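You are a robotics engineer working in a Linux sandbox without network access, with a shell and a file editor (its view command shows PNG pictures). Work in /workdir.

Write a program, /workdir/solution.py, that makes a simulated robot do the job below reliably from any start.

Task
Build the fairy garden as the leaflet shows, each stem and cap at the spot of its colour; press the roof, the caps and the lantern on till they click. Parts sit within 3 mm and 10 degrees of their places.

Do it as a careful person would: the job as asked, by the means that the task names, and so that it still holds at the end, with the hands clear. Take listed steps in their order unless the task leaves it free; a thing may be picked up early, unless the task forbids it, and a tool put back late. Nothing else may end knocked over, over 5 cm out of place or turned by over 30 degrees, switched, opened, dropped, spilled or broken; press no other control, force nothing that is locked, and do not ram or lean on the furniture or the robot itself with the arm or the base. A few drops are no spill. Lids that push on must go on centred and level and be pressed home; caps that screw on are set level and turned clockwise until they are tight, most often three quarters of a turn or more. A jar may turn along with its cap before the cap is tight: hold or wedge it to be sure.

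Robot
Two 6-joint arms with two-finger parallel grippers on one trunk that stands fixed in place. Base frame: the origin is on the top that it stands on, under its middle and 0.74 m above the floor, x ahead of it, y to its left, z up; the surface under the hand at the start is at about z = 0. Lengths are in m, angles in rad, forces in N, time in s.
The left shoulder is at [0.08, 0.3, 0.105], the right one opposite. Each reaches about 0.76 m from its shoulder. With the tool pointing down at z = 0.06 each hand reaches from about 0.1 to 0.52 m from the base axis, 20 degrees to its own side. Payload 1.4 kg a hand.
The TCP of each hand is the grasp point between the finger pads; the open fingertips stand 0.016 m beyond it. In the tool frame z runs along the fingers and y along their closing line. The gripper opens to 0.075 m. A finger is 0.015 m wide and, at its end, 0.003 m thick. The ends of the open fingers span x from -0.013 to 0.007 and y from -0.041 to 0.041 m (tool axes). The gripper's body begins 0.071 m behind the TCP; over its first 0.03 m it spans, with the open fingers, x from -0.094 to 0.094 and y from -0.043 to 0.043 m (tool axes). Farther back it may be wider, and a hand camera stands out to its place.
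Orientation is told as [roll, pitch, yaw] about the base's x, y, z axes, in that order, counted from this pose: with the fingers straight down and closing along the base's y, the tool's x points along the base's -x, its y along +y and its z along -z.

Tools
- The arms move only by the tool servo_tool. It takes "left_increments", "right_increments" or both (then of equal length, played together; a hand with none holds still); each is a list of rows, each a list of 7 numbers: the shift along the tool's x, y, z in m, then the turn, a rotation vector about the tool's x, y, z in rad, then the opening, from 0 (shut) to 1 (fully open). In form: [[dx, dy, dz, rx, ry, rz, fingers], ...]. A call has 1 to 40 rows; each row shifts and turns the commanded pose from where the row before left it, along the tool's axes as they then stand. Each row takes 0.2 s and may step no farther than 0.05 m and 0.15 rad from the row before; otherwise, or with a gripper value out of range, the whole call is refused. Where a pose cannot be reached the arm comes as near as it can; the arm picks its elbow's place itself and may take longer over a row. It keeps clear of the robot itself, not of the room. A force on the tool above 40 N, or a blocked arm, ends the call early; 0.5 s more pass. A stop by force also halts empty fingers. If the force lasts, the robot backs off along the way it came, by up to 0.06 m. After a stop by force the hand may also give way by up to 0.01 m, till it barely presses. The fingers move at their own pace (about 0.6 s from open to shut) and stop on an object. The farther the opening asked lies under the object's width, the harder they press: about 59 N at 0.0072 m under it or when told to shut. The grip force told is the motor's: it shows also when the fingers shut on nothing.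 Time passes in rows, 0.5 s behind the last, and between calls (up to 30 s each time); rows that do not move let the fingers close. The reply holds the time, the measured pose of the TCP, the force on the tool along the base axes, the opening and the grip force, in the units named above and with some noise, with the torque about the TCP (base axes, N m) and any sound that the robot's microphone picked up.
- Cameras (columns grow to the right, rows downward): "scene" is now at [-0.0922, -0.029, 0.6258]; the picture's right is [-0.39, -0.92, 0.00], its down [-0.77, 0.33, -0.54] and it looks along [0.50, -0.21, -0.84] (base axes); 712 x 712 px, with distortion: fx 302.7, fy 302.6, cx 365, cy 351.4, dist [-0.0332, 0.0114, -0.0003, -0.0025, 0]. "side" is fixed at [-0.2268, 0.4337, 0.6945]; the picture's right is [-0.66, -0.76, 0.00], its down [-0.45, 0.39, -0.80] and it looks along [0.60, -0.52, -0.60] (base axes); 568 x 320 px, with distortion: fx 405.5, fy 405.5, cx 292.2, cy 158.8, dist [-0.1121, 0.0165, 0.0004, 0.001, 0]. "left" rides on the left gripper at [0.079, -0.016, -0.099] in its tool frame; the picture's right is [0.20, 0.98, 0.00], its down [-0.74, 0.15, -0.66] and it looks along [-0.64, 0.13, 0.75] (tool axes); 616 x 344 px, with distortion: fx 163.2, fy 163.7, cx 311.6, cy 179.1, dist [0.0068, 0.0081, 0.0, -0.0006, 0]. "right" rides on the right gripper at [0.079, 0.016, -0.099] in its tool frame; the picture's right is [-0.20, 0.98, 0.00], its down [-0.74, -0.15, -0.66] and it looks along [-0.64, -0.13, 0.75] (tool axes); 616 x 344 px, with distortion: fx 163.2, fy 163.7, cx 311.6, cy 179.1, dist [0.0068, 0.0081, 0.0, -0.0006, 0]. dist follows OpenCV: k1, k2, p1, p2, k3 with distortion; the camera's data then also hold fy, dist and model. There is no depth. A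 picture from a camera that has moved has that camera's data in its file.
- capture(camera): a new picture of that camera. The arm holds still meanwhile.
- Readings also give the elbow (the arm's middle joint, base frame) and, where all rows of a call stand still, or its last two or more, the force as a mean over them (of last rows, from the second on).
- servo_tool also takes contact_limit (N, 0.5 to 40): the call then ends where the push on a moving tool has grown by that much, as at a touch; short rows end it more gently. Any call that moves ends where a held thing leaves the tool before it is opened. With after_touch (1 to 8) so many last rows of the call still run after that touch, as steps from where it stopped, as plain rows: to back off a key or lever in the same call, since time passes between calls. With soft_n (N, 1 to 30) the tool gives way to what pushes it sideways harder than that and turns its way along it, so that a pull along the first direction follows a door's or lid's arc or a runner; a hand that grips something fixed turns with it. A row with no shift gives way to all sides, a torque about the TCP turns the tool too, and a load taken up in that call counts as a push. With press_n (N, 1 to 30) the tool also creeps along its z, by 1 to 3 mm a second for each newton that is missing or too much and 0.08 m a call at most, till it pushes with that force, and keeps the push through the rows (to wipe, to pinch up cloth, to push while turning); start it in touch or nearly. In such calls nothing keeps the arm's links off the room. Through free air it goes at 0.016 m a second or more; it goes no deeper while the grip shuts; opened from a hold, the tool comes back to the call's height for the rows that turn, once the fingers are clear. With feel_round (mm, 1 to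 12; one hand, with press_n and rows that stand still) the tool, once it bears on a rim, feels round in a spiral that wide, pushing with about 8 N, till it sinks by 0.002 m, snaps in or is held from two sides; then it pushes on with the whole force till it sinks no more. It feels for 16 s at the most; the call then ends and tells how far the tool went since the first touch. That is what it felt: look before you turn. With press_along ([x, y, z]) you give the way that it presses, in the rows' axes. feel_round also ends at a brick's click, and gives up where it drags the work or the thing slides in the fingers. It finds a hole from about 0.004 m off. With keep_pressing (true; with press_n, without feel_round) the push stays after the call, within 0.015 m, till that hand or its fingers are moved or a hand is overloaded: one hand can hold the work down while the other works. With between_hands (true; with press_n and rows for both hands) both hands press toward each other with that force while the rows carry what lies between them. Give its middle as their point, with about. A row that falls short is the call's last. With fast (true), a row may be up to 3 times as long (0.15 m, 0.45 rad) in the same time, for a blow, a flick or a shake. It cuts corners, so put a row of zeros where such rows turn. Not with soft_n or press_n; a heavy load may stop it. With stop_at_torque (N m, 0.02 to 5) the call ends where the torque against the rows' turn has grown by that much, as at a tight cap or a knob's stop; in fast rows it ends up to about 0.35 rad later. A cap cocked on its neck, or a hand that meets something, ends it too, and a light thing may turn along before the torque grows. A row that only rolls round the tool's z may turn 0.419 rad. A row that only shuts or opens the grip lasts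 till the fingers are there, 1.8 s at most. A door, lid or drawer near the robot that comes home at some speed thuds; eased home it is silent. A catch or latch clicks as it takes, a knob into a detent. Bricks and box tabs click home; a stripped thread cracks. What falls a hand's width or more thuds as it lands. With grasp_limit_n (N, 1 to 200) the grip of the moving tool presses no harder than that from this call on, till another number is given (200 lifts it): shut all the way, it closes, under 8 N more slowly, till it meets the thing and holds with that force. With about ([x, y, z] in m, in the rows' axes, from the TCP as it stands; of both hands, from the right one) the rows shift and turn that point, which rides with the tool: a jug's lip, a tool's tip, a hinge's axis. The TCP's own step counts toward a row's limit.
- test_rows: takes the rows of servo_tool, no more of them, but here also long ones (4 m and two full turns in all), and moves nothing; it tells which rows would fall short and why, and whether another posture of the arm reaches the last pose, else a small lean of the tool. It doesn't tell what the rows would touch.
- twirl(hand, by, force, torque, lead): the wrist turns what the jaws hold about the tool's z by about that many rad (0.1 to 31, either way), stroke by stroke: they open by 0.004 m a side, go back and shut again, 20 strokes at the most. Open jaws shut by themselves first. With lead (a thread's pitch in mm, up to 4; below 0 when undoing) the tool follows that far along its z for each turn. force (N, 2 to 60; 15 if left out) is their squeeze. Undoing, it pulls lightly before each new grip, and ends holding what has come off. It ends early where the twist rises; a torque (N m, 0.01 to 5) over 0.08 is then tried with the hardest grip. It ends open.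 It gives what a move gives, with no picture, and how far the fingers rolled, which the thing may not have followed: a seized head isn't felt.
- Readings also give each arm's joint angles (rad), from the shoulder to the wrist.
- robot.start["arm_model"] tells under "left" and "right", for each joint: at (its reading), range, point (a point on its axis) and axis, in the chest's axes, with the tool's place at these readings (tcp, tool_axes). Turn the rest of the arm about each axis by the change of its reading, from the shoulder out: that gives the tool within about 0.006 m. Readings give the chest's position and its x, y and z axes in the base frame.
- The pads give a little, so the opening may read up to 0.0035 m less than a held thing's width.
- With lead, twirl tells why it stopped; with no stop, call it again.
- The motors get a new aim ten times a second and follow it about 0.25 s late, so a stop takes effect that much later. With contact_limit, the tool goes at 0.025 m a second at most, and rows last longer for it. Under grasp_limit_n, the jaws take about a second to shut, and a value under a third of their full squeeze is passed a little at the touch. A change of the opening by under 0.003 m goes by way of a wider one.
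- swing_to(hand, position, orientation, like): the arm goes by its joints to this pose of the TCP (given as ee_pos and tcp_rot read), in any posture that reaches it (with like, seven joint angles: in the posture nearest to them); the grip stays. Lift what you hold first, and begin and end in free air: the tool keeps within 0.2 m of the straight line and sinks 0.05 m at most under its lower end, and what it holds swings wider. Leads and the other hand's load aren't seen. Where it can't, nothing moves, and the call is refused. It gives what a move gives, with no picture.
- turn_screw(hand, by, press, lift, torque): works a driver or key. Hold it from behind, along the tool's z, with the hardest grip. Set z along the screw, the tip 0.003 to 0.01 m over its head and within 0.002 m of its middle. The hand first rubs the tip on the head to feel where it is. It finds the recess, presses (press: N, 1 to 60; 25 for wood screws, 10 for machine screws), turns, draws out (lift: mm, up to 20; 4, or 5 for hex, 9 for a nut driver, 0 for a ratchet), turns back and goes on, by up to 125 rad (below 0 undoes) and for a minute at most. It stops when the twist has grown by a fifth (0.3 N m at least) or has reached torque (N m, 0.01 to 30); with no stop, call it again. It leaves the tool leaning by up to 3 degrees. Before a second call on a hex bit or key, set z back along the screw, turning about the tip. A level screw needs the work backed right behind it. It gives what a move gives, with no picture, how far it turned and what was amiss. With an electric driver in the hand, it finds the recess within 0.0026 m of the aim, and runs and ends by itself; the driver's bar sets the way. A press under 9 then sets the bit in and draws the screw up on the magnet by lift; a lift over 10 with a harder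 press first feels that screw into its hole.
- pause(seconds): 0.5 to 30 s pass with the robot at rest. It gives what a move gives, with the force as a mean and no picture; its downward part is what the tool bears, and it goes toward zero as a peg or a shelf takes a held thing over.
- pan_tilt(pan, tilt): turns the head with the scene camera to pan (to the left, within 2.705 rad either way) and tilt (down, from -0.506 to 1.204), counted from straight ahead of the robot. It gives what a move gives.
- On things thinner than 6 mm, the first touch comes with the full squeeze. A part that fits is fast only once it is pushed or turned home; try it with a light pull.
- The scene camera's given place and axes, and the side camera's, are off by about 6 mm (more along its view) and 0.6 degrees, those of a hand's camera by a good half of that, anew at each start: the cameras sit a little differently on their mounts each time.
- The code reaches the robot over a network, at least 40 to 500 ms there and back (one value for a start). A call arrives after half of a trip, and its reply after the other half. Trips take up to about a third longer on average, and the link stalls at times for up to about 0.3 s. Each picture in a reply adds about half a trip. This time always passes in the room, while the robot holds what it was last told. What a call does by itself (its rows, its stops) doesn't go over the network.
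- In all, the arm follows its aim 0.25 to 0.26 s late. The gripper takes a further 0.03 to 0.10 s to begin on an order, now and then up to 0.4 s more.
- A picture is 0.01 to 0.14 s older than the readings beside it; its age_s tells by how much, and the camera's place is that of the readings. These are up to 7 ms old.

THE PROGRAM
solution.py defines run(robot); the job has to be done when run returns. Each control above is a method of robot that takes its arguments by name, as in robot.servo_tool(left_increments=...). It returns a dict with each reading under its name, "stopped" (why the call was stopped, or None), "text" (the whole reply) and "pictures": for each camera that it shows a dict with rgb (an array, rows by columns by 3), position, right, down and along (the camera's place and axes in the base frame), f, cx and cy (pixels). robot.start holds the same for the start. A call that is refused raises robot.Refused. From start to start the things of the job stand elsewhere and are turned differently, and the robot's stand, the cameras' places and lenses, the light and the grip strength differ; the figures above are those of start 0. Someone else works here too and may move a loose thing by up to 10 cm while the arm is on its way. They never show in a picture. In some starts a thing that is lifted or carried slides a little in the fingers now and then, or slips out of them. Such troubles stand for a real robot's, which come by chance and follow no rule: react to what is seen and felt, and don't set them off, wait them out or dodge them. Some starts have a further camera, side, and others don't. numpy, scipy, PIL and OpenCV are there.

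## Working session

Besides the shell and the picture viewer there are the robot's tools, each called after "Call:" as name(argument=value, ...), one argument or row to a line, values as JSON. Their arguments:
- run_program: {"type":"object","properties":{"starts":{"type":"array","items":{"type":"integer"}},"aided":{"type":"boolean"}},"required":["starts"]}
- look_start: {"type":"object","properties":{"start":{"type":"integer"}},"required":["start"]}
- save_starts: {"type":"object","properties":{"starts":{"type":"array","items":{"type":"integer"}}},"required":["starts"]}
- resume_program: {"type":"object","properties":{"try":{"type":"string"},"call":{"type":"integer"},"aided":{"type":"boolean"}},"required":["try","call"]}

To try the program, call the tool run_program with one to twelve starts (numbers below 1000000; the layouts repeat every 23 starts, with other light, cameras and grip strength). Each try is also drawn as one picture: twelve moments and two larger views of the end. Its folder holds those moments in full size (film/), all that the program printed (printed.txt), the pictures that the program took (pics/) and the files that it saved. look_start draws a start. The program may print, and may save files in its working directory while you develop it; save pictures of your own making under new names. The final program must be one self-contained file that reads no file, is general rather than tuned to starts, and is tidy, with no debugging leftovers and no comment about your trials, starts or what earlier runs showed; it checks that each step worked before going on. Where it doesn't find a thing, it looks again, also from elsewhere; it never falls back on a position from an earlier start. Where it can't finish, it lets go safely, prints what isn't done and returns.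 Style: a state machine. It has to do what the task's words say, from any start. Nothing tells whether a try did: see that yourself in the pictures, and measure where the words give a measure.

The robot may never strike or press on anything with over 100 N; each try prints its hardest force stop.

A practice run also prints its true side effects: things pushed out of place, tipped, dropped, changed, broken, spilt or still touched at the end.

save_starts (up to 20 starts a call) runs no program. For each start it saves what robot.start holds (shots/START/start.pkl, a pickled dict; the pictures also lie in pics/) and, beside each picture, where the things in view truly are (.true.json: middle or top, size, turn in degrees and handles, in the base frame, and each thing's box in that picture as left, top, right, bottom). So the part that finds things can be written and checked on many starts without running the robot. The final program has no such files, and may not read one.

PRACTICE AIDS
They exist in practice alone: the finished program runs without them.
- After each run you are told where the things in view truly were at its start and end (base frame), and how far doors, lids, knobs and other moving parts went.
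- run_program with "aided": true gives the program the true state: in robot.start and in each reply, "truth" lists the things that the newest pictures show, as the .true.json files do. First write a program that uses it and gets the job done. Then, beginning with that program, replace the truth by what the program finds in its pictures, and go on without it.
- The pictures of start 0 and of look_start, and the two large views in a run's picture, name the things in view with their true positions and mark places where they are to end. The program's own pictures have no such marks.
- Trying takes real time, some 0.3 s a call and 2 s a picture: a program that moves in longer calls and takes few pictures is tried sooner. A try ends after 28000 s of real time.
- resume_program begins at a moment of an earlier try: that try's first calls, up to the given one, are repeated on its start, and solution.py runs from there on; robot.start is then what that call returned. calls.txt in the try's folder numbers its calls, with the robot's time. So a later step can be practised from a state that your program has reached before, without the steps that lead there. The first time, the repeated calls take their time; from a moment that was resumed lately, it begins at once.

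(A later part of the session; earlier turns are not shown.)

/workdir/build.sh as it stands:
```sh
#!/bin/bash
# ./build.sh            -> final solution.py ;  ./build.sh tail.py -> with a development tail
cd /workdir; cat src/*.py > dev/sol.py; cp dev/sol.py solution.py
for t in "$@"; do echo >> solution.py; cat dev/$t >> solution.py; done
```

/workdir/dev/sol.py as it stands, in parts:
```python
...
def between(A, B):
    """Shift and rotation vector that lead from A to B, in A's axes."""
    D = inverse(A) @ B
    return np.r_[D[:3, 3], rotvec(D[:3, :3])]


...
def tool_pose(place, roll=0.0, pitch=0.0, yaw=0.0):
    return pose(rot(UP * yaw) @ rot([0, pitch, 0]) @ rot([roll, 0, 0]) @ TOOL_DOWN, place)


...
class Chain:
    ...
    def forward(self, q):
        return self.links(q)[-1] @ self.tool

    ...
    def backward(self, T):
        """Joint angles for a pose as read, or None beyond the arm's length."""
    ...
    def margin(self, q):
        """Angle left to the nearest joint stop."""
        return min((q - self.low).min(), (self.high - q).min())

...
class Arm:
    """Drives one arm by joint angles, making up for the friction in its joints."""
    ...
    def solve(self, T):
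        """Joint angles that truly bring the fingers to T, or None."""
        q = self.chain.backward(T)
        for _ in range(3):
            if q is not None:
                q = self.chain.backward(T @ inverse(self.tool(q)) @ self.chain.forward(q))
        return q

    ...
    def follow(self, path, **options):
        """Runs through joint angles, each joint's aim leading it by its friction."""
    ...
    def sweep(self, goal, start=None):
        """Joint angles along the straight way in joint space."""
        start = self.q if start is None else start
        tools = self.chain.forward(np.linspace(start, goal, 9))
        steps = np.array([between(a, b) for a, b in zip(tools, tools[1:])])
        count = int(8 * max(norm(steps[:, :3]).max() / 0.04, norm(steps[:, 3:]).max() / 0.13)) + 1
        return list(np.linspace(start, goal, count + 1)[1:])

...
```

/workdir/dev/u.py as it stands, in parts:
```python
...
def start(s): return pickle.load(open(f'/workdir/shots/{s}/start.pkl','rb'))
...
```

View /workdir/dev/a.png

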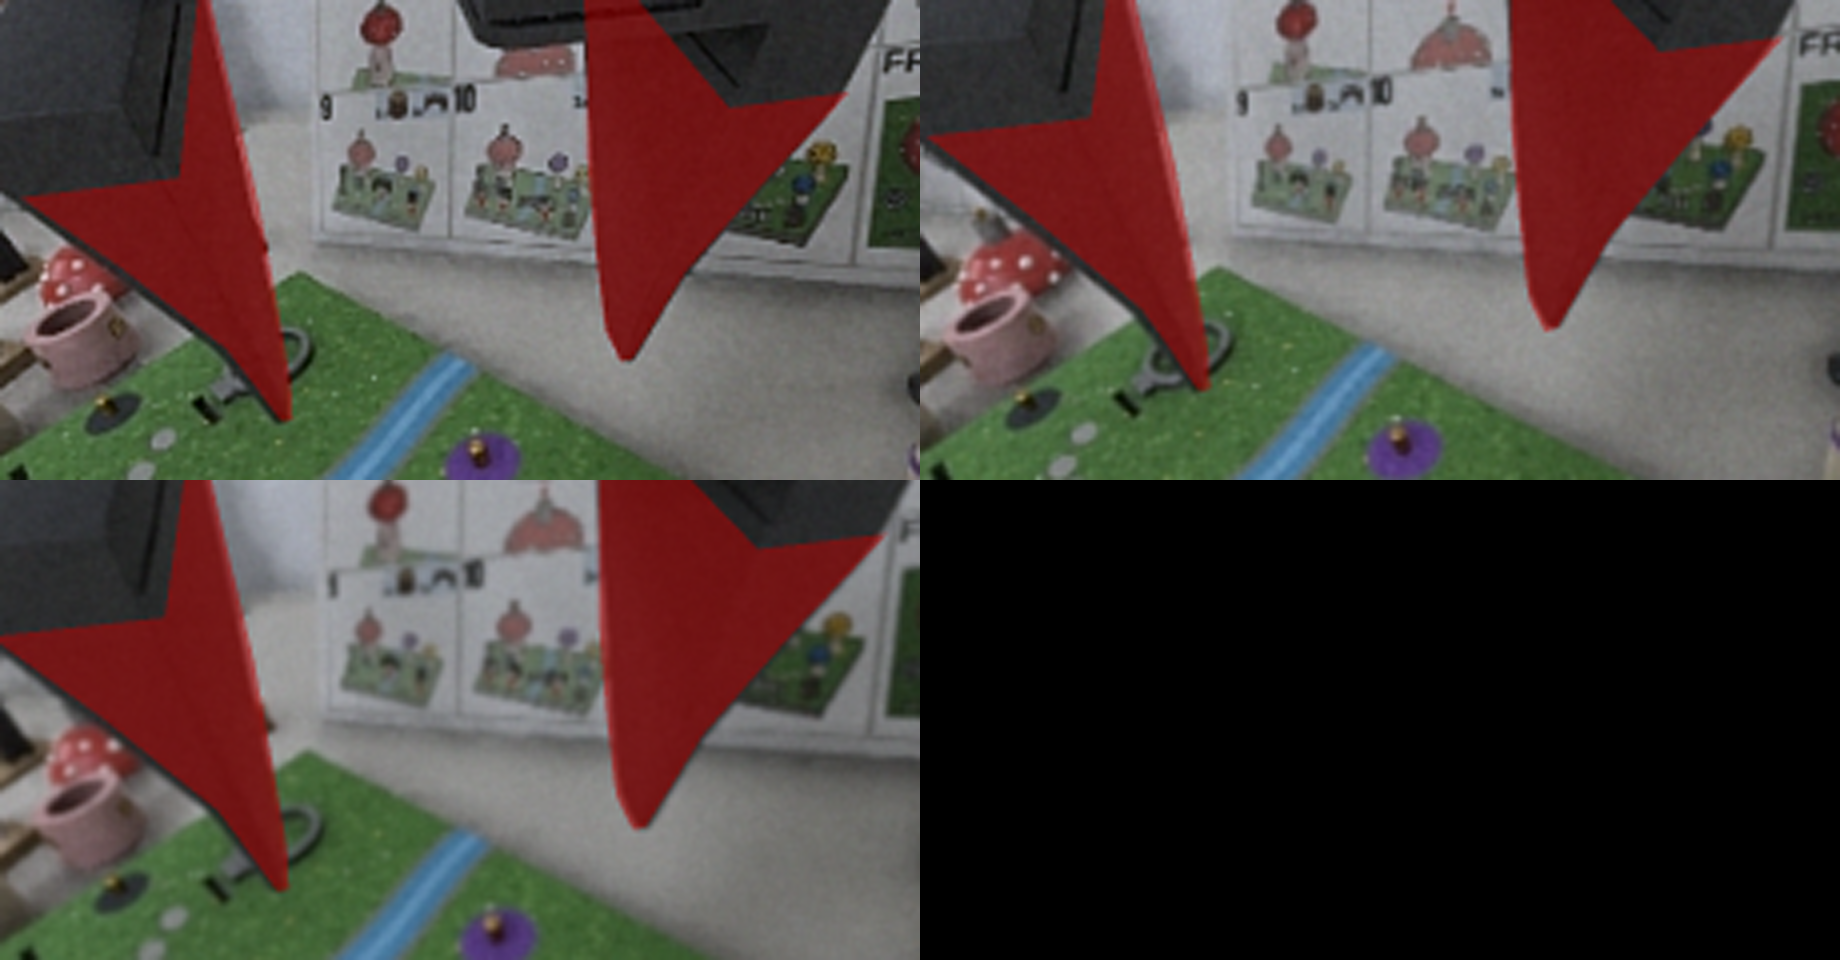

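```bash
cd /workdir && cat > dev/probe.py <<'E'
import pickle
def run(robot):
    R=Arm(robot,'right');L=Arm(robot,'left')
    L.follow(L.sweep(L.solve(tool_pose([.37,.29,.2],0,-.5,0))));L.follow(L.sweep(L.solve(tool_pose([.2,.5,.2],0,-.4,.96))))
    R.follow(R.sweep(R.solve(tool_pose([.28,-.3,.15],0,0,0))))
    rng=np.random.default_rng(int(abs(robot.start['right_contact_force'][0])*1000+robot.start['pictures']['scene']['f']*10));out=[]
    while len(out)<330:
        p=[rng.uniform(.04,.28),rng.uniform(-.48,.12),rng.choice([.02,.045,.08,.13])]
        if min(np.hypot(p[0]-.06,p[1]+.3),np.hypot(p[0],p[1]))>.2: continue
        T=tool_pose(p,0,rng.uniform(-.6,.7),rng.uniform(-3.14,3.14));q=R.chain.backward(T)
        if q is None or R.chain.margin(q)<.03: continue
        rows=[];A=R.aim
        for k in np.linspace(0,1,7)[1:]:
            N=R.chain.forward(R.q+(q-R.q)*k);rows.append(between(A,N).tolist()+[.6]);A=N
        r=robot.test_rows(right_increments=rows);out.append((q,r['text']))
        if len(out)==1: print({k:v for k,v in r.items() if k!='text'})
    pickle.dump(out,open('log.pkl','wb'))
E
./build.sh probe.py
```

```text
(no output)
```

Call:
run_program(
  starts=[9,13],
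  aided=true,
)

```text
start 9: the program ran to its end; ended at 37 s after 335 calls; force stops 0; side effects: none; picture: runs/011_start9/film.png
truly, at the start (base frame, m): garden base middle [0.335, -0.39, 0.015], turned -90.0 degrees; electric tea light middle [0.141, -0.323, 0.017], turned -67.0 degrees; lower storey middle [0.297, -0.179, 0.023], turned -70.0 degrees; upper storey middle [0.38, -0.175, 0.019], turned -89.0 degrees; chimney pot middle [0.463, -0.183, 0.01], turned -86.0 degrees; cottage door middle [0.127, -0.092, 0.025], turned -84.0 degrees; picket fence middle [0.167, -0.088, 0.021], turned -84.0 degrees; picket fence middle [0.207, -0.084, 0.021], turned -84.0 degrees; picket fence middle [0.247, -0.079, 0.021], turned -84.0 degrees; tall stem middle [0.364, -0.588, 0.03], turned -82.0 degrees; medium stem middle [0.336, -0.689, 0.023], turned -104.0 degrees; short stem middle [0.257, -0.667, 0.016], turned -112.0 degrees; lamp post middle [0.439, -0.569, 0.033], turned -74.0 degrees; tree stump middle [0.528, -0.691, 0.01], turned -76.0 degrees; little bridge middle [0.129, -0.528, 0.016], turned -85.0 degrees; cottage roof middle [0.39, -0.072, 0.032], turned -92.0 degrees
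truly, at the end (base frame, m): garden base middle [0.335, -0.39, 0.015], turned -90.0 degrees; electric tea light middle [0.141, -0.323, 0.017], turned -67.0 degrees; lower storey middle [0.297, -0.179, 0.023], turned -70.0 degrees; upper storey middle [0.38, -0.175, 0.019], turned -89.0 degrees; chimney pot middle [0.463, -0.183, 0.01], turned -86.0 degrees; cottage door middle [0.127, -0.092, 0.025], turned -84.0 degrees; picket fence middle [0.167, -0.088, 0.021], turned -84.0 degrees; picket fence middle [0.207, -0.084, 0.021], turned -84.0 degrees; picket fence middle [0.247, -0.079, 0.021], turned -84.0 degrees; tall stem middle [0.364, -0.588, 0.03], turned -82.0 degrees; medium stem middle [0.336, -0.689, 0.023], turned -104.0 degrees; short stem middle [0.257, -0.667, 0.016], turned -112.0 degrees; lamp post middle [0.439, -0.569, 0.033], turned -74.0 degrees; tree stump middle [0.528, -0.691, 0.01], turned -76.0 degrees; little bridge middle [0.129, -0.528, 0.016], turned -85.0 degrees; cottage roof middle [0.39, -0.072, 0.032], turned -92.0 degrees
he robot's body; short by 0.013 m and 0.087 rad; no clear posture reaches the last pose from here; it does with the tool turned by [-0.401, 0.279, 0.157] rad about the base axes)", 'truth': [{'name': 'garden base', 'centre': [0.335, -0.39, 0.015], 'size': [0.28, 0.18, 0.03], 'yaw': -90.0, 'tilt': 0, 'foot_top_z': [0.0, 0.03]}, {'name': 'electric tea light', 'centre': [0.141, -0.323, 0.017], 'size': [0.034, 0.034, 0.033], 'yaw': -67.0, 'tilt': 0, 'foot_top_z': [0.0, 0.033]}, {'name': 'lower storey', 'centre': [0.297, -0.179, 0.023], 'size': [0.055, 0.055, 0.046], 'yaw': -70.0, 'tilt': 0, 'foot_top_z': [0.0, 0.046]}, {'name': 'upper storey', 'centre': [0.38, -0.175, 0.019], 'size': [0.051, 0.052, 0.037], 'yaw': -89.0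, 'tilt': 0, 'foot_top_z': [0.0, 0.037]}, {'name': 'chimney pot', 'centre': [0.463, -0.183, 0.01], 'size': [0.017, 0.017, 0.02], 'yaw': -86.0, 'tilt': 0, 'foot_top_z': [0.0, 0.02]}, {'name': 'cottage door', 'centre': [0.127, -0.092, 0.025], 'size': [0.024, 0.005, 0.039], 'yaw': -84.0, 'tilt': 0, 'foot_top_z': [0.005, 0.044]}, {'name': 'picket fence', 'centre': [0.167, -0.088, 0.021], 'size': [0.044, 0.005, 0.031], 'yaw': -84.0, 'tilt': 0, 'foot_top_z': [0.005, 0.036]}, {'name': 'picket fence', 'centre': [0.207, -0.084, 0.021], 'size': [0.044, 0.005, 0.031], 'yaw': -84.0, 'tilt': 0, 'foot_top_z': [0.005, 0.036]}, {'name': 'picket fence', 'centre': [0.247, -0.079, 0.021], 'size': [0.044, 0.005, 0.031], 'yaw': -84.0, 'tilt': 0, 'foot_top_z': [0.005, 0.036]}, {'name': 'tall stem', 'centre': [0.364, -0.588, 0.03], 'size': [0.022, 0.022, 0.059], 'yaw': -82.0, 'tilt': 0, 'foot_top_z': [0.0, 0.059]}, {'name': 'medium stem', 'centre': [0.336, -0.689, 0.023], 'size': [0.022, 0.022, 0.045], 'yaw': -104.0, 'tilt': 0, 'foot_top_z': [0.0, 0.045]}, {'name': 'short stem', 'centre': [0.257, -0.667, 0.016], 'size': [0.022, 0.022, 0.031], 'yaw': -112.0, 'tilt': 0, 'foot_top_z': [0.0, 0.031]}, {'name': 'lamp post', 'centre': [0.439, -0.569, 0.033], 'size': [0.023, 0.023, 0.065], 'yaw': -74.0, 'tilt': 0, 'foot_top_z': [0.0, 0.065]}, {'name': 'tree stump', 'centre': [0.528, -0.691, 0.01], 'size': [0.03, 0.029, 0.02], 'yaw': -76.0, 'tilt': 0, 'foot_top_z': [0.0, 0.02]}, {'name': 'little bridge', 'centre': [0.129, -0.528, 0.016], 'size': [0.056, 0.02, 0.031], 'yaw': -85.0, 'tilt': 0, 'foot_top_z': [0.0, 0.031]}, {'name': 'cottage roof', 'centre': [0.39, -0.072, 0.032], 'size': [0.086, 0.082, 0.064], 'yaw': -92.0, 'tilt': 0, 'foot_top_z': [0.0, 0.064]}], 'pictures': {}}

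start 13: the program ran to its end; ended at 89 s after 335 calls; force stops 0; side effects: none; picture: runs/011_start13/film.png
truly, at the start (base frame, m): garden base middle [0.319, -0.384, 0.015], turned -82.0 degrees; electric tea light middle [0.221, -0.179, 0.017], turned -106.0 degrees; lower storey middle [0.296, -0.154, 0.023], turned -81.0 degrees; upper storey middle [0.407, -0.177, 0.019], turned -84.0 degrees; chimney pot middle [0.361, -0.12, 0.01], turned -85.0 degrees; cottage door middle [0.092, -0.064, 0.025], turned -104.0 degrees; picket fence middle [0.131, -0.074, 0.021], turned -104.0 degrees; picket fence middle [0.17, -0.083, 0.021], turned -104.0 degrees; picket fence middle [0.209, -0.093, 0.021], turned -104.0 degrees; tall stem middle [0.458, -0.468, 0.03], turned -62.0 degrees; medium stem middle [0.37, -0.626, 0.023], turned -92.0 degrees; short stem middle [0.259, -0.644, 0.016], turned -91.0 degrees; lamp post middle [0.417, -0.598, 0.033], turned -76.0 degrees; tree stump middle [0.421, -0.698, 0.01], turned -102.0 degrees; little bridge middle [0.104, -0.589, 0.016], turned -70.0 degrees; cottage roof middle [0.517, -0.077, 0.032], turned -66.0 degrees
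truly, at the end (base frame, m): garden base middle [0.319, -0.384, 0.015], turned -82.0 degrees; electric tea light middle [0.221, -0.179, 0.017], turned -106.0 degrees; lower storey middle [0.296, -0.154, 0.023], turned -81.0 degrees; upper storey middle [0.407, -0.177, 0.019], turned -84.0 degrees; chimney pot middle [0.361, -0.12, 0.01], turned -85.0 degrees; cottage door middle [0.092, -0.064, 0.025], turned -104.0 degrees; picket fence middle [0.131, -0.074, 0.021], turned -104.0 degrees; picket fence middle [0.17, -0.083, 0.021], turned -104.0 degrees; picket fence middle [0.209, -0.093, 0.021], turned -104.0 degrees; medium stem middle [0.37, -0.626, 0.023], turned -92.0 degrees; short stem middle [0.259, -0.644, 0.016], turned -91.0 degrees; lamp post middle [0.417, -0.598, 0.033], turned -76.0 degrees; tree stump middle [0.421, -0.698, 0.01], turned -102.0 degrees; little bridge middle [0.104, -0.589, 0.016], turned -70.0 degrees; cottage roof middle [0.517, -0.077, 0.032], turned -66.0 degrees; toadstool cap middle [0.319, -0.588, 0.012], turned -101.0 degrees
robot's body; short by 0.026 m and 0.035 rad; no clear posture reaches the last pose from here; it does with the tool turned by [0.175, 0.192, -0.07] rad about the base axes)", 'truth': [{'name': 'garden base', 'centre': [0.319, -0.384, 0.015], 'size': [0.28, 0.18, 0.03], 'yaw': -82.0, 'tilt': 0, 'foot_top_z': [0.0, 0.03]}, {'name': 'electric tea light', 'centre': [0.221, -0.179, 0.017], 'size': [0.034, 0.034, 0.033], 'yaw': -106.0, 'tilt': 0, 'foot_top_z': [0.0, 0.033]}, {'name': 'lower storey', 'centre': [0.296, -0.154, 0.023], 'size': [0.055, 0.055, 0.046], 'yaw': -81.0, 'tilt': 0, 'foot_top_z': [0.0, 0.046]}, {'name': 'upper storey', 'centre': [0.407, -0.177, 0.019], 'size': [0.051, 0.052, 0.037],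 'yaw': -84.0, 'tilt': 0, 'foot_top_z': [0.0, 0.037]}, {'name': 'chimney pot', 'centre': [0.361, -0.12, 0.01], 'size': [0.017, 0.017, 0.02], 'yaw': -85.0, 'tilt': 0, 'foot_top_z': [0.0, 0.02]}, {'name': 'cottage door', 'centre': [0.092, -0.064, 0.025], 'size': [0.024, 0.005, 0.039], 'yaw': -104.0, 'tilt': 0, 'foot_top_z': [0.005, 0.044]}, {'name': 'picket fence', 'centre': [0.131, -0.074, 0.021], 'size': [0.044, 0.005, 0.031], 'yaw': -104.0, 'tilt': 0, 'foot_top_z': [0.005, 0.036]}, {'name': 'picket fence', 'centre': [0.17, -0.083, 0.021], 'size': [0.044, 0.005, 0.031], 'yaw': -104.0, 'tilt': 0, 'foot_top_z': [0.005, 0.036]}, {'name': 'picket fence', 'centre': [0.209, -0.093, 0.021], 'size': [0.044, 0.005, 0.031], 'yaw': -104.0, 'tilt': 0, 'foot_top_z': [0.005, 0.036]}, {'name': 'tall stem', 'centre': [0.458, -0.468, 0.03], 'size': [0.022, 0.022, 0.059], 'yaw': -62.0, 'tilt': 0, 'foot_top_z': [0.0, 0.059]}, {'name': 'medium stem', 'centre': [0.37, -0.626, 0.023], 'size': [0.022, 0.022, 0.045], 'yaw': -92.0, 'tilt': 0, 'foot_top_z': [0.0, 0.045]}, {'name': 'short stem', 'centre': [0.259, -0.644, 0.016], 'size': [0.022, 0.022, 0.031], 'yaw': -91.0, 'tilt': 0, 'foot_top_z': [0.0, 0.031]}, {'name': 'lamp post', 'centre': [0.417, -0.598, 0.033], 'size': [0.023, 0.023, 0.065], 'yaw': -76.0, 'tilt': 0, 'foot_top_z': [0.0, 0.065]}, {'name': 'tree stump', 'centre': [0.421, -0.698, 0.01], 'size': [0.03, 0.029, 0.02], 'yaw': -102.0, 'tilt': 0, 'foot_top_z': [0.0, 0.02]}, {'name': 'little bridge', 'centre': [0.104, -0.589, 0.016], 'size': [0.056, 0.02, 0.031], 'yaw': -70.0, 'tilt': 0, 'foot_top_z': [0.0, 0.031]}, {'name': 'cottage roof', 'centre': [0.517, -0.077, 0.032], 'size': [0.086, 0.082, 0.064], 'yaw': -66.0, 'tilt': 0, 'foot_top_z': [0.0, 0.064]}], 'pictures': {}}
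```

```bash
cd /workdir && cat build.sh && ls src dev runs && wc -l src/*.py && cat src/00_head.py src/10_board.py src/20_chain.py
```

```text
#!/bin/bash
# ./build.sh            -> final solution.py ;  ./build.sh tail.py -> with a development tail
cd /workdir; cat src/*.py > dev/sol.py; cp dev/sol.py solution.py
for t in "$@"; do echo >> solution.py; cat dev/$t >> solution.py; done
dev:
__pycache__
a.png
ba.py
ba0.pkl
ba2.py
ba3.pkl
ba3.py
bgeo.py
cal0.pkl
cal3.pkl
fing.py
fing2.py
frame.pkl
kfit.py
kfit2.py
kfit3.py
kin.py
kit.json
kit0.py
lv.pkl
m0.png
m1.png
m2.png
m3.png
mont.py
orb19.pkl
orb42.pkl
orb65.pkl
orbit.py
prep.py
probe.py
prof.py
sf2.py
shapefit.py
show.py
sol.py
t_cal.py
t_fit.py
t_hand.py
t_psf.py
t_reg.py
t_reg2.py
tab.py
tab.txt
u.py
v1.py

runs:
002_start1
004_start1
005_start0
006_start0
007_start0
007_start3
008_start0
008_start19
008_start4
009_start19
010_start19
010_start42
010_start65
011_start13
011_start9

src:
00_head.py
10_board.py
20_chain.py
30_view.py
32_paints.py
34_shape.py
36_kit.py
40_findboard.py
50_arm.py
   89 src/00_head.py
   48 src/10_board.py
  114 src/20_chain.py
  129 src/30_view.py
   11 src/32_paints.py
  146 src/34_shape.py
  119 src/36_kit.py
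   35 src/40_findboard.py
  151 src/50_arm.py
  842 total
"""Builds the fairy garden with two soft arms, guided by the hand cameras.

Poses are 4 x 4 matrices in metres. The kit's tables are in millimetres.
"""
import cv2
import numpy as np
from scipy import ndimage
from scipy.optimize import least_squares
from scipy.spatial.transform import Rotation

MM = 0.001
UP = np.array([0.0, 0.0, 1.0])
TOOL_DOWN = np.diag([-1.0, 1.0, -1.0])


# ---------------------------------------------------------------- geometry

def rot(vector):
    return cv2.Rodrigues(np.asarray(vector, float))[0]


def rotvec(matrix):
    return Rotation.from_matrix(matrix).as_rotvec()


def pose(rotation=None, place=(0.0, 0.0, 0.0)):
    T = np.eye(4)
    if rotation is not None:
        T[:3, :3] = rotation
    T[:3, 3] = place
    return T


def shift(x=0.0, y=0.0, z=0.0):
    return pose(None, (x, y, z))


def flat(x, y, yaw, z=0.0):
    return pose(rot(UP * yaw), (x, y, z))


def step(six):
    """The pose made of a shift and a rotation vector."""
    return pose(rot(six[3:]), six[:3])


def inverse(T):
    return pose(T[:3, :3].T, -T[:3, :3].T @ T[:3, 3])


def between(A, B):
    """Shift and rotation vector that lead from A to B, in A's axes."""
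    D = inverse(A) @ B
    return np.r_[D[:3, 3], rotvec(D[:3, :3])]


def apply(T, points):
    return np.asarray(points) @ T[:3, :3].T + T[:3, 3]


def yaw_of(T):
    return np.arctan2(T[1, 0] - T[0, 1], T[0, 0] + T[1, 1])


def tilt_of(T):
    return np.arccos(np.clip(T[2, 2], -1, 1))


def wrap(angle, period=2 * np.pi):
    return (angle + period / 2) % period - period / 2


def norm(vectors):
    return np.linalg.norm(vectors, axis=-1)


def unit(vectors):
    return vectors / (norm(vectors)[..., None] + 1e-12)


def circle(count, start=0.0):
    angles = start + np.arange(count) * 2 * np.pi / count
    return np.c_[np.cos(angles), np.sin(angles)]


def tool_pose(place, roll=0.0, pitch=0.0, yaw=0.0):
    return pose(rot(UP * yaw) @ rot([0, pitch, 0]) @ rot([roll, 0, 0]) @ TOOL_DOWN, place)


# ---------------------------------------------------------------- the garden base

LAWN = 20.0
BOARD_HALF = np.array([140.0, 90.0])
SPOTS = {"black": (-118, -30), "purple": (52, 56), "yellow": (112, 52), "blue": (108, -6), "brown": (114, -60)}
STONES = [(-75, -20), (-64, -34), (-46, -36), (-29, -33), (52, -34), (67, -28), (79, -15)]
COTTAGE = (-75, 36)
DOOR_SLOT = (-75, 1.5)
FENCE_SLOTS = [(-102, -74), (-46, -74), (62, -74)]
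BRIDGE_SLOTS = [(-11, -32), (35, -32)]
GREEN = np.array([-0.5, 1.0, -0.5])


def board_outlines():
    """Anticlockwise outlines on the lawn, each with the colour mix that rises outwards."""
    def box(centre, half):
        return centre + np.array([(-1, -1), (1, -1), (1, 1), (-1, 1)]) * half

    y = np.linspace(-BOARD_HALF[1], BOARD_HALF[1], 40)
    x = 12.1 + 7 * np.cos((y - 9.8) / 26.56)
    outlines = [(box(0, BOARD_HALF - 0.4), -GREEN), (np.r_[np.c_[x + 13.6, y], np.c_[x - 13.6, y][::-1]], GREEN)]
    outlines += [(centre + 13.55 * circle(24), np.array([-0.7, 0.7, 0]) if colour == "yellow" else GREEN)
                 for colour, centre in SPOTS.items()]
    outlines += [(centre + circle(14) * [7.95, 6.4], GREEN) for centre in STONES]
    outlines += [(box(DOOR_SLOT, (12.6, 3.1)), GREEN)]
    outlines += [(box(centre, (22.6, 3.1)), GREEN) for centre in FENCE_SLOTS]
    outlines += [(box(centre, (5.6, 10.6)), GREEN) for centre in BRIDGE_SLOTS]
    return outlines


def board_edges():
    points, directions, mixes, groups = [], [], [], []
    for number, (outline, mix) in enumerate(board_outlines()):
        for side, (a, b) in enumerate(zip(outline, np.roll(outline, -1, axis=0))):
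            count = max(1, int(norm(b - a) / 4))
            for share in (np.arange(count) + 0.5) / count:
                point = a + share * (b - a)
                if abs(point[1]) < 89 or not -12 < point[0] < 23:
                    points.append([*point, LAWN])
                    directions.append([*unit(b - a), 0])
                    mixes.append(mix)
                    groups.append(number + 3 if number else side)
    return np.array(points) * MM, np.array(directions), np.array(mixes), np.array(groups)


BOARD_EDGES = board_edges()


# ---------------------------------------------------------------- arm kinematics

class Chain:
    """The links of one arm as the motors read them, and how the real arm departs from that."""

    ZERO = np.array([0, 0, np.pi / 2, 0, np.pi / 2, 0])
    # Expected size of each error: foot shift and tilt, joint zeros, sag, play, camera mount.
    SPREAD = np.r_[[0.005] * 3, [0.02] * 2, 0.01, 0.015, 0.015, [0.03] * 3,
                   0.002, 0.002, 0.008, 0.008, [0.001] * 6, [0.005] * 3, [0.01] * 3]
    USUAL = np.r_[np.zeros(15), [0.0013] * 6, np.zeros(6)]

    def __init__(self, side, ranges):
        self.sign = sign = 1 if side == "right" else -1
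        y = -0.3 * sign
        self.points = np.array([[0.06, y, 0.064], [0.08, y, 0.105], [0.08, y, 0.369],
                                [0.325, y, 0.429], [0.399, y, 0.429], [0.399, y, 0.429]])
        self.axes = np.array([[0, 0, sign], [0, 1, 0], [0, 1, 0], [0, 1, 0],
                              [0, 0, -sign], [sign, 0, 0]], float)
        self.tool = pose(np.array([[0, 0, 1], [0, 1, 0], [-1, 0, 0]]), [0.5652, y, 0.385])
        self.foot = self.points[0] * [1, 1, 0]
        self.low, self.high = np.delete(np.array(ranges), 2, axis=0).T
        self.skews = [np.cross(np.eye(3), axis) for axis in self.axes]
        self.errors = self.USUAL.copy()
        self.mount = np.eye(4)

    def links(self, q):
        """How each link has moved from the zero posture; q may hold many postures."""
        q = np.asarray(q) - self.ZERO
        T, links = np.eye(4), []
        for i, (K, point) in enumerate(zip(self.skews, self.points)):
            angle = q[..., i, None, None]
            R = np.eye(3) + np.sin(angle) * K + (1 - np.cos(angle)) * (K @ K)
            joint = np.zeros(q.shape[:-1] + (4, 4))
            joint[..., :3, :3], joint[..., :3, 3], joint[..., 3, 3] = R, point - R @ point, 1
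            T = T @ joint
            links.append(T)
        return links

    def forward(self, q):
        return self.links(q)[-1] @ self.tool

    def joints(self, q):
        """Place and axis of each joint, and the tool's pose."""
        links = self.links(q)
        places = np.stack([T[..., :3, :3] @ p + T[..., :3, 3] for T, p in zip(links, self.points)], -2)
        axes = np.stack([T[..., :3, :3] @ a for T, a in zip(links, self.axes)], -2)
        return places, axes, links[-1] @ self.tool

    def jacobian(self, q, point=(0.0, 0.0, 0.0)):
        """Motion of a point of the tool, and the tool's turn, for each joint (base axes)."""
        places, axes, T = self.joints(q)
        return np.vstack([np.cross(axes, apply(T, point) - places).T, axes.T])

    def backward(self, T):
        """Joint angles for a pose as read, or None beyond the arm's length."""
        R = T[:3, :3]
        wrist = T[:3, 3] - R @ [0.044, 0, 0.1662] - self.foot
        swing = np.arctan2(wrist[1], wrist[0])
        R = rot(-swing * UP) @ R
        pitch, aside = np.arctan2(-R[2, 2], R[0, 2]), np.arcsin(np.clip(R[1, 2], -1, 1))
        out = np.hypot(wrist[0], wrist[1]) - 0.02 - 0.074 * np.cos(pitch)
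        up = wrist[2] - 0.105 + 0.074 * np.sin(pitch)
        upper, fore = 0.264, np.hypot(0.245, 0.06)
        cosine = (out ** 2 + up ** 2 - upper ** 2 - fore ** 2) / (2 * upper * fore)
        if abs(cosine) > 0.995:
            return None
        bend = np.arccos(cosine)
        shoulder = np.arctan2(out, up) - np.arctan2(fore * np.sin(bend), upper + fore * cosine)
        elbow = bend + np.arctan2(0.06, 0.245)
        rest = (rot([0, pitch, 0]) @ rot(aside * UP)).T @ R @ self.tool[:3, :3].T
        return np.array([self.sign * swing, shoulder, elbow, pitch - shoulder - elbow + np.pi / 2,
                         np.pi / 2 - self.sign * aside, self.sign * np.arctan2(rest[2, 1], rest[1, 1])])

    def margin(self, q):
        """Angle left to the nearest joint stop."""
        return min((q - self.low).min(), (self.high - q).min())

    def camera(self, q, lag=0.0, errors=None):
        """True pose of the hand camera; lag (-1 to 1) tells which way each joint last moved."""
        e = self.errors if errors is None else errors
        places, axes, T = self.joints(q)
        weight = (places[..., 4, :] + 0.3 * (T[..., :3, 3] - places[..., 4, :]))[..., None, :] - places
        torque = 15 * (axes[..., 1] * weight[..., 0] - axes[..., 0] * weight[..., 1])
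        true = q + e[5:11] + np.r_[0, e[11:15], 0] * torque - e[15:21] * lag
        stand = shift(*self.foot) @ step(np.r_[e[:5], 0]) @ shift(*-self.foot)
        return stand @ self.forward(true) @ self.mount @ step(e[21:27])

    def calibrate(self, sightings, board):
        """Fits the errors to sightings (q, lag, camera in the board's frame, spell).

        The board lies still within a spell; in the last one it lies near `board`.
        """
        q, lag, seen, spell = (np.array(column) for column in zip(*sightings))
        _, spell = np.unique(spell, return_inverse=True)
        back = np.linalg.inv(seen)
        share = np.eye(spell.max() + 1)[spell]
        share = share @ (share / share.sum(0)).T

        def misfit(scaled):
            cameras = self.camera(q, lag, self.USUAL + scaled * self.SPREAD)
            boards = inverse(board) @ cameras @ back
            turn = rotvec(boards[:, :3, :3])
            mean_turn = share @ turn * UP
            slide = apply(inverse(board), cameras[:, :3, 3]) - Rotation.from_rotvec(mean_turn).apply(seen[:, :3, 3])
            mean_slide = share @ slide * [1, 1, 0]
            gaps = np.c_[(slide - mean_slide) / 0.0005, (turn - mean_turn) / 0.0025]
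            gaps /= np.sqrt(np.sqrt(1 + (gaps ** 2).mean(1, keepdims=True) / 2))
            return np.r_[gaps.ravel(), scaled, np.tanh(mean_slide[-1, :2] / 0.016) * 2]

        fit = least_squares(misfit, (self.errors - self.USUAL) / self.SPREAD, max_nfev=12)
        self.errors = self.USUAL + fit.x * self.SPREAD
        return np.sqrt((fit.fun[:6 * len(q)].reshape(-1, 6) ** 2).mean(1))
```

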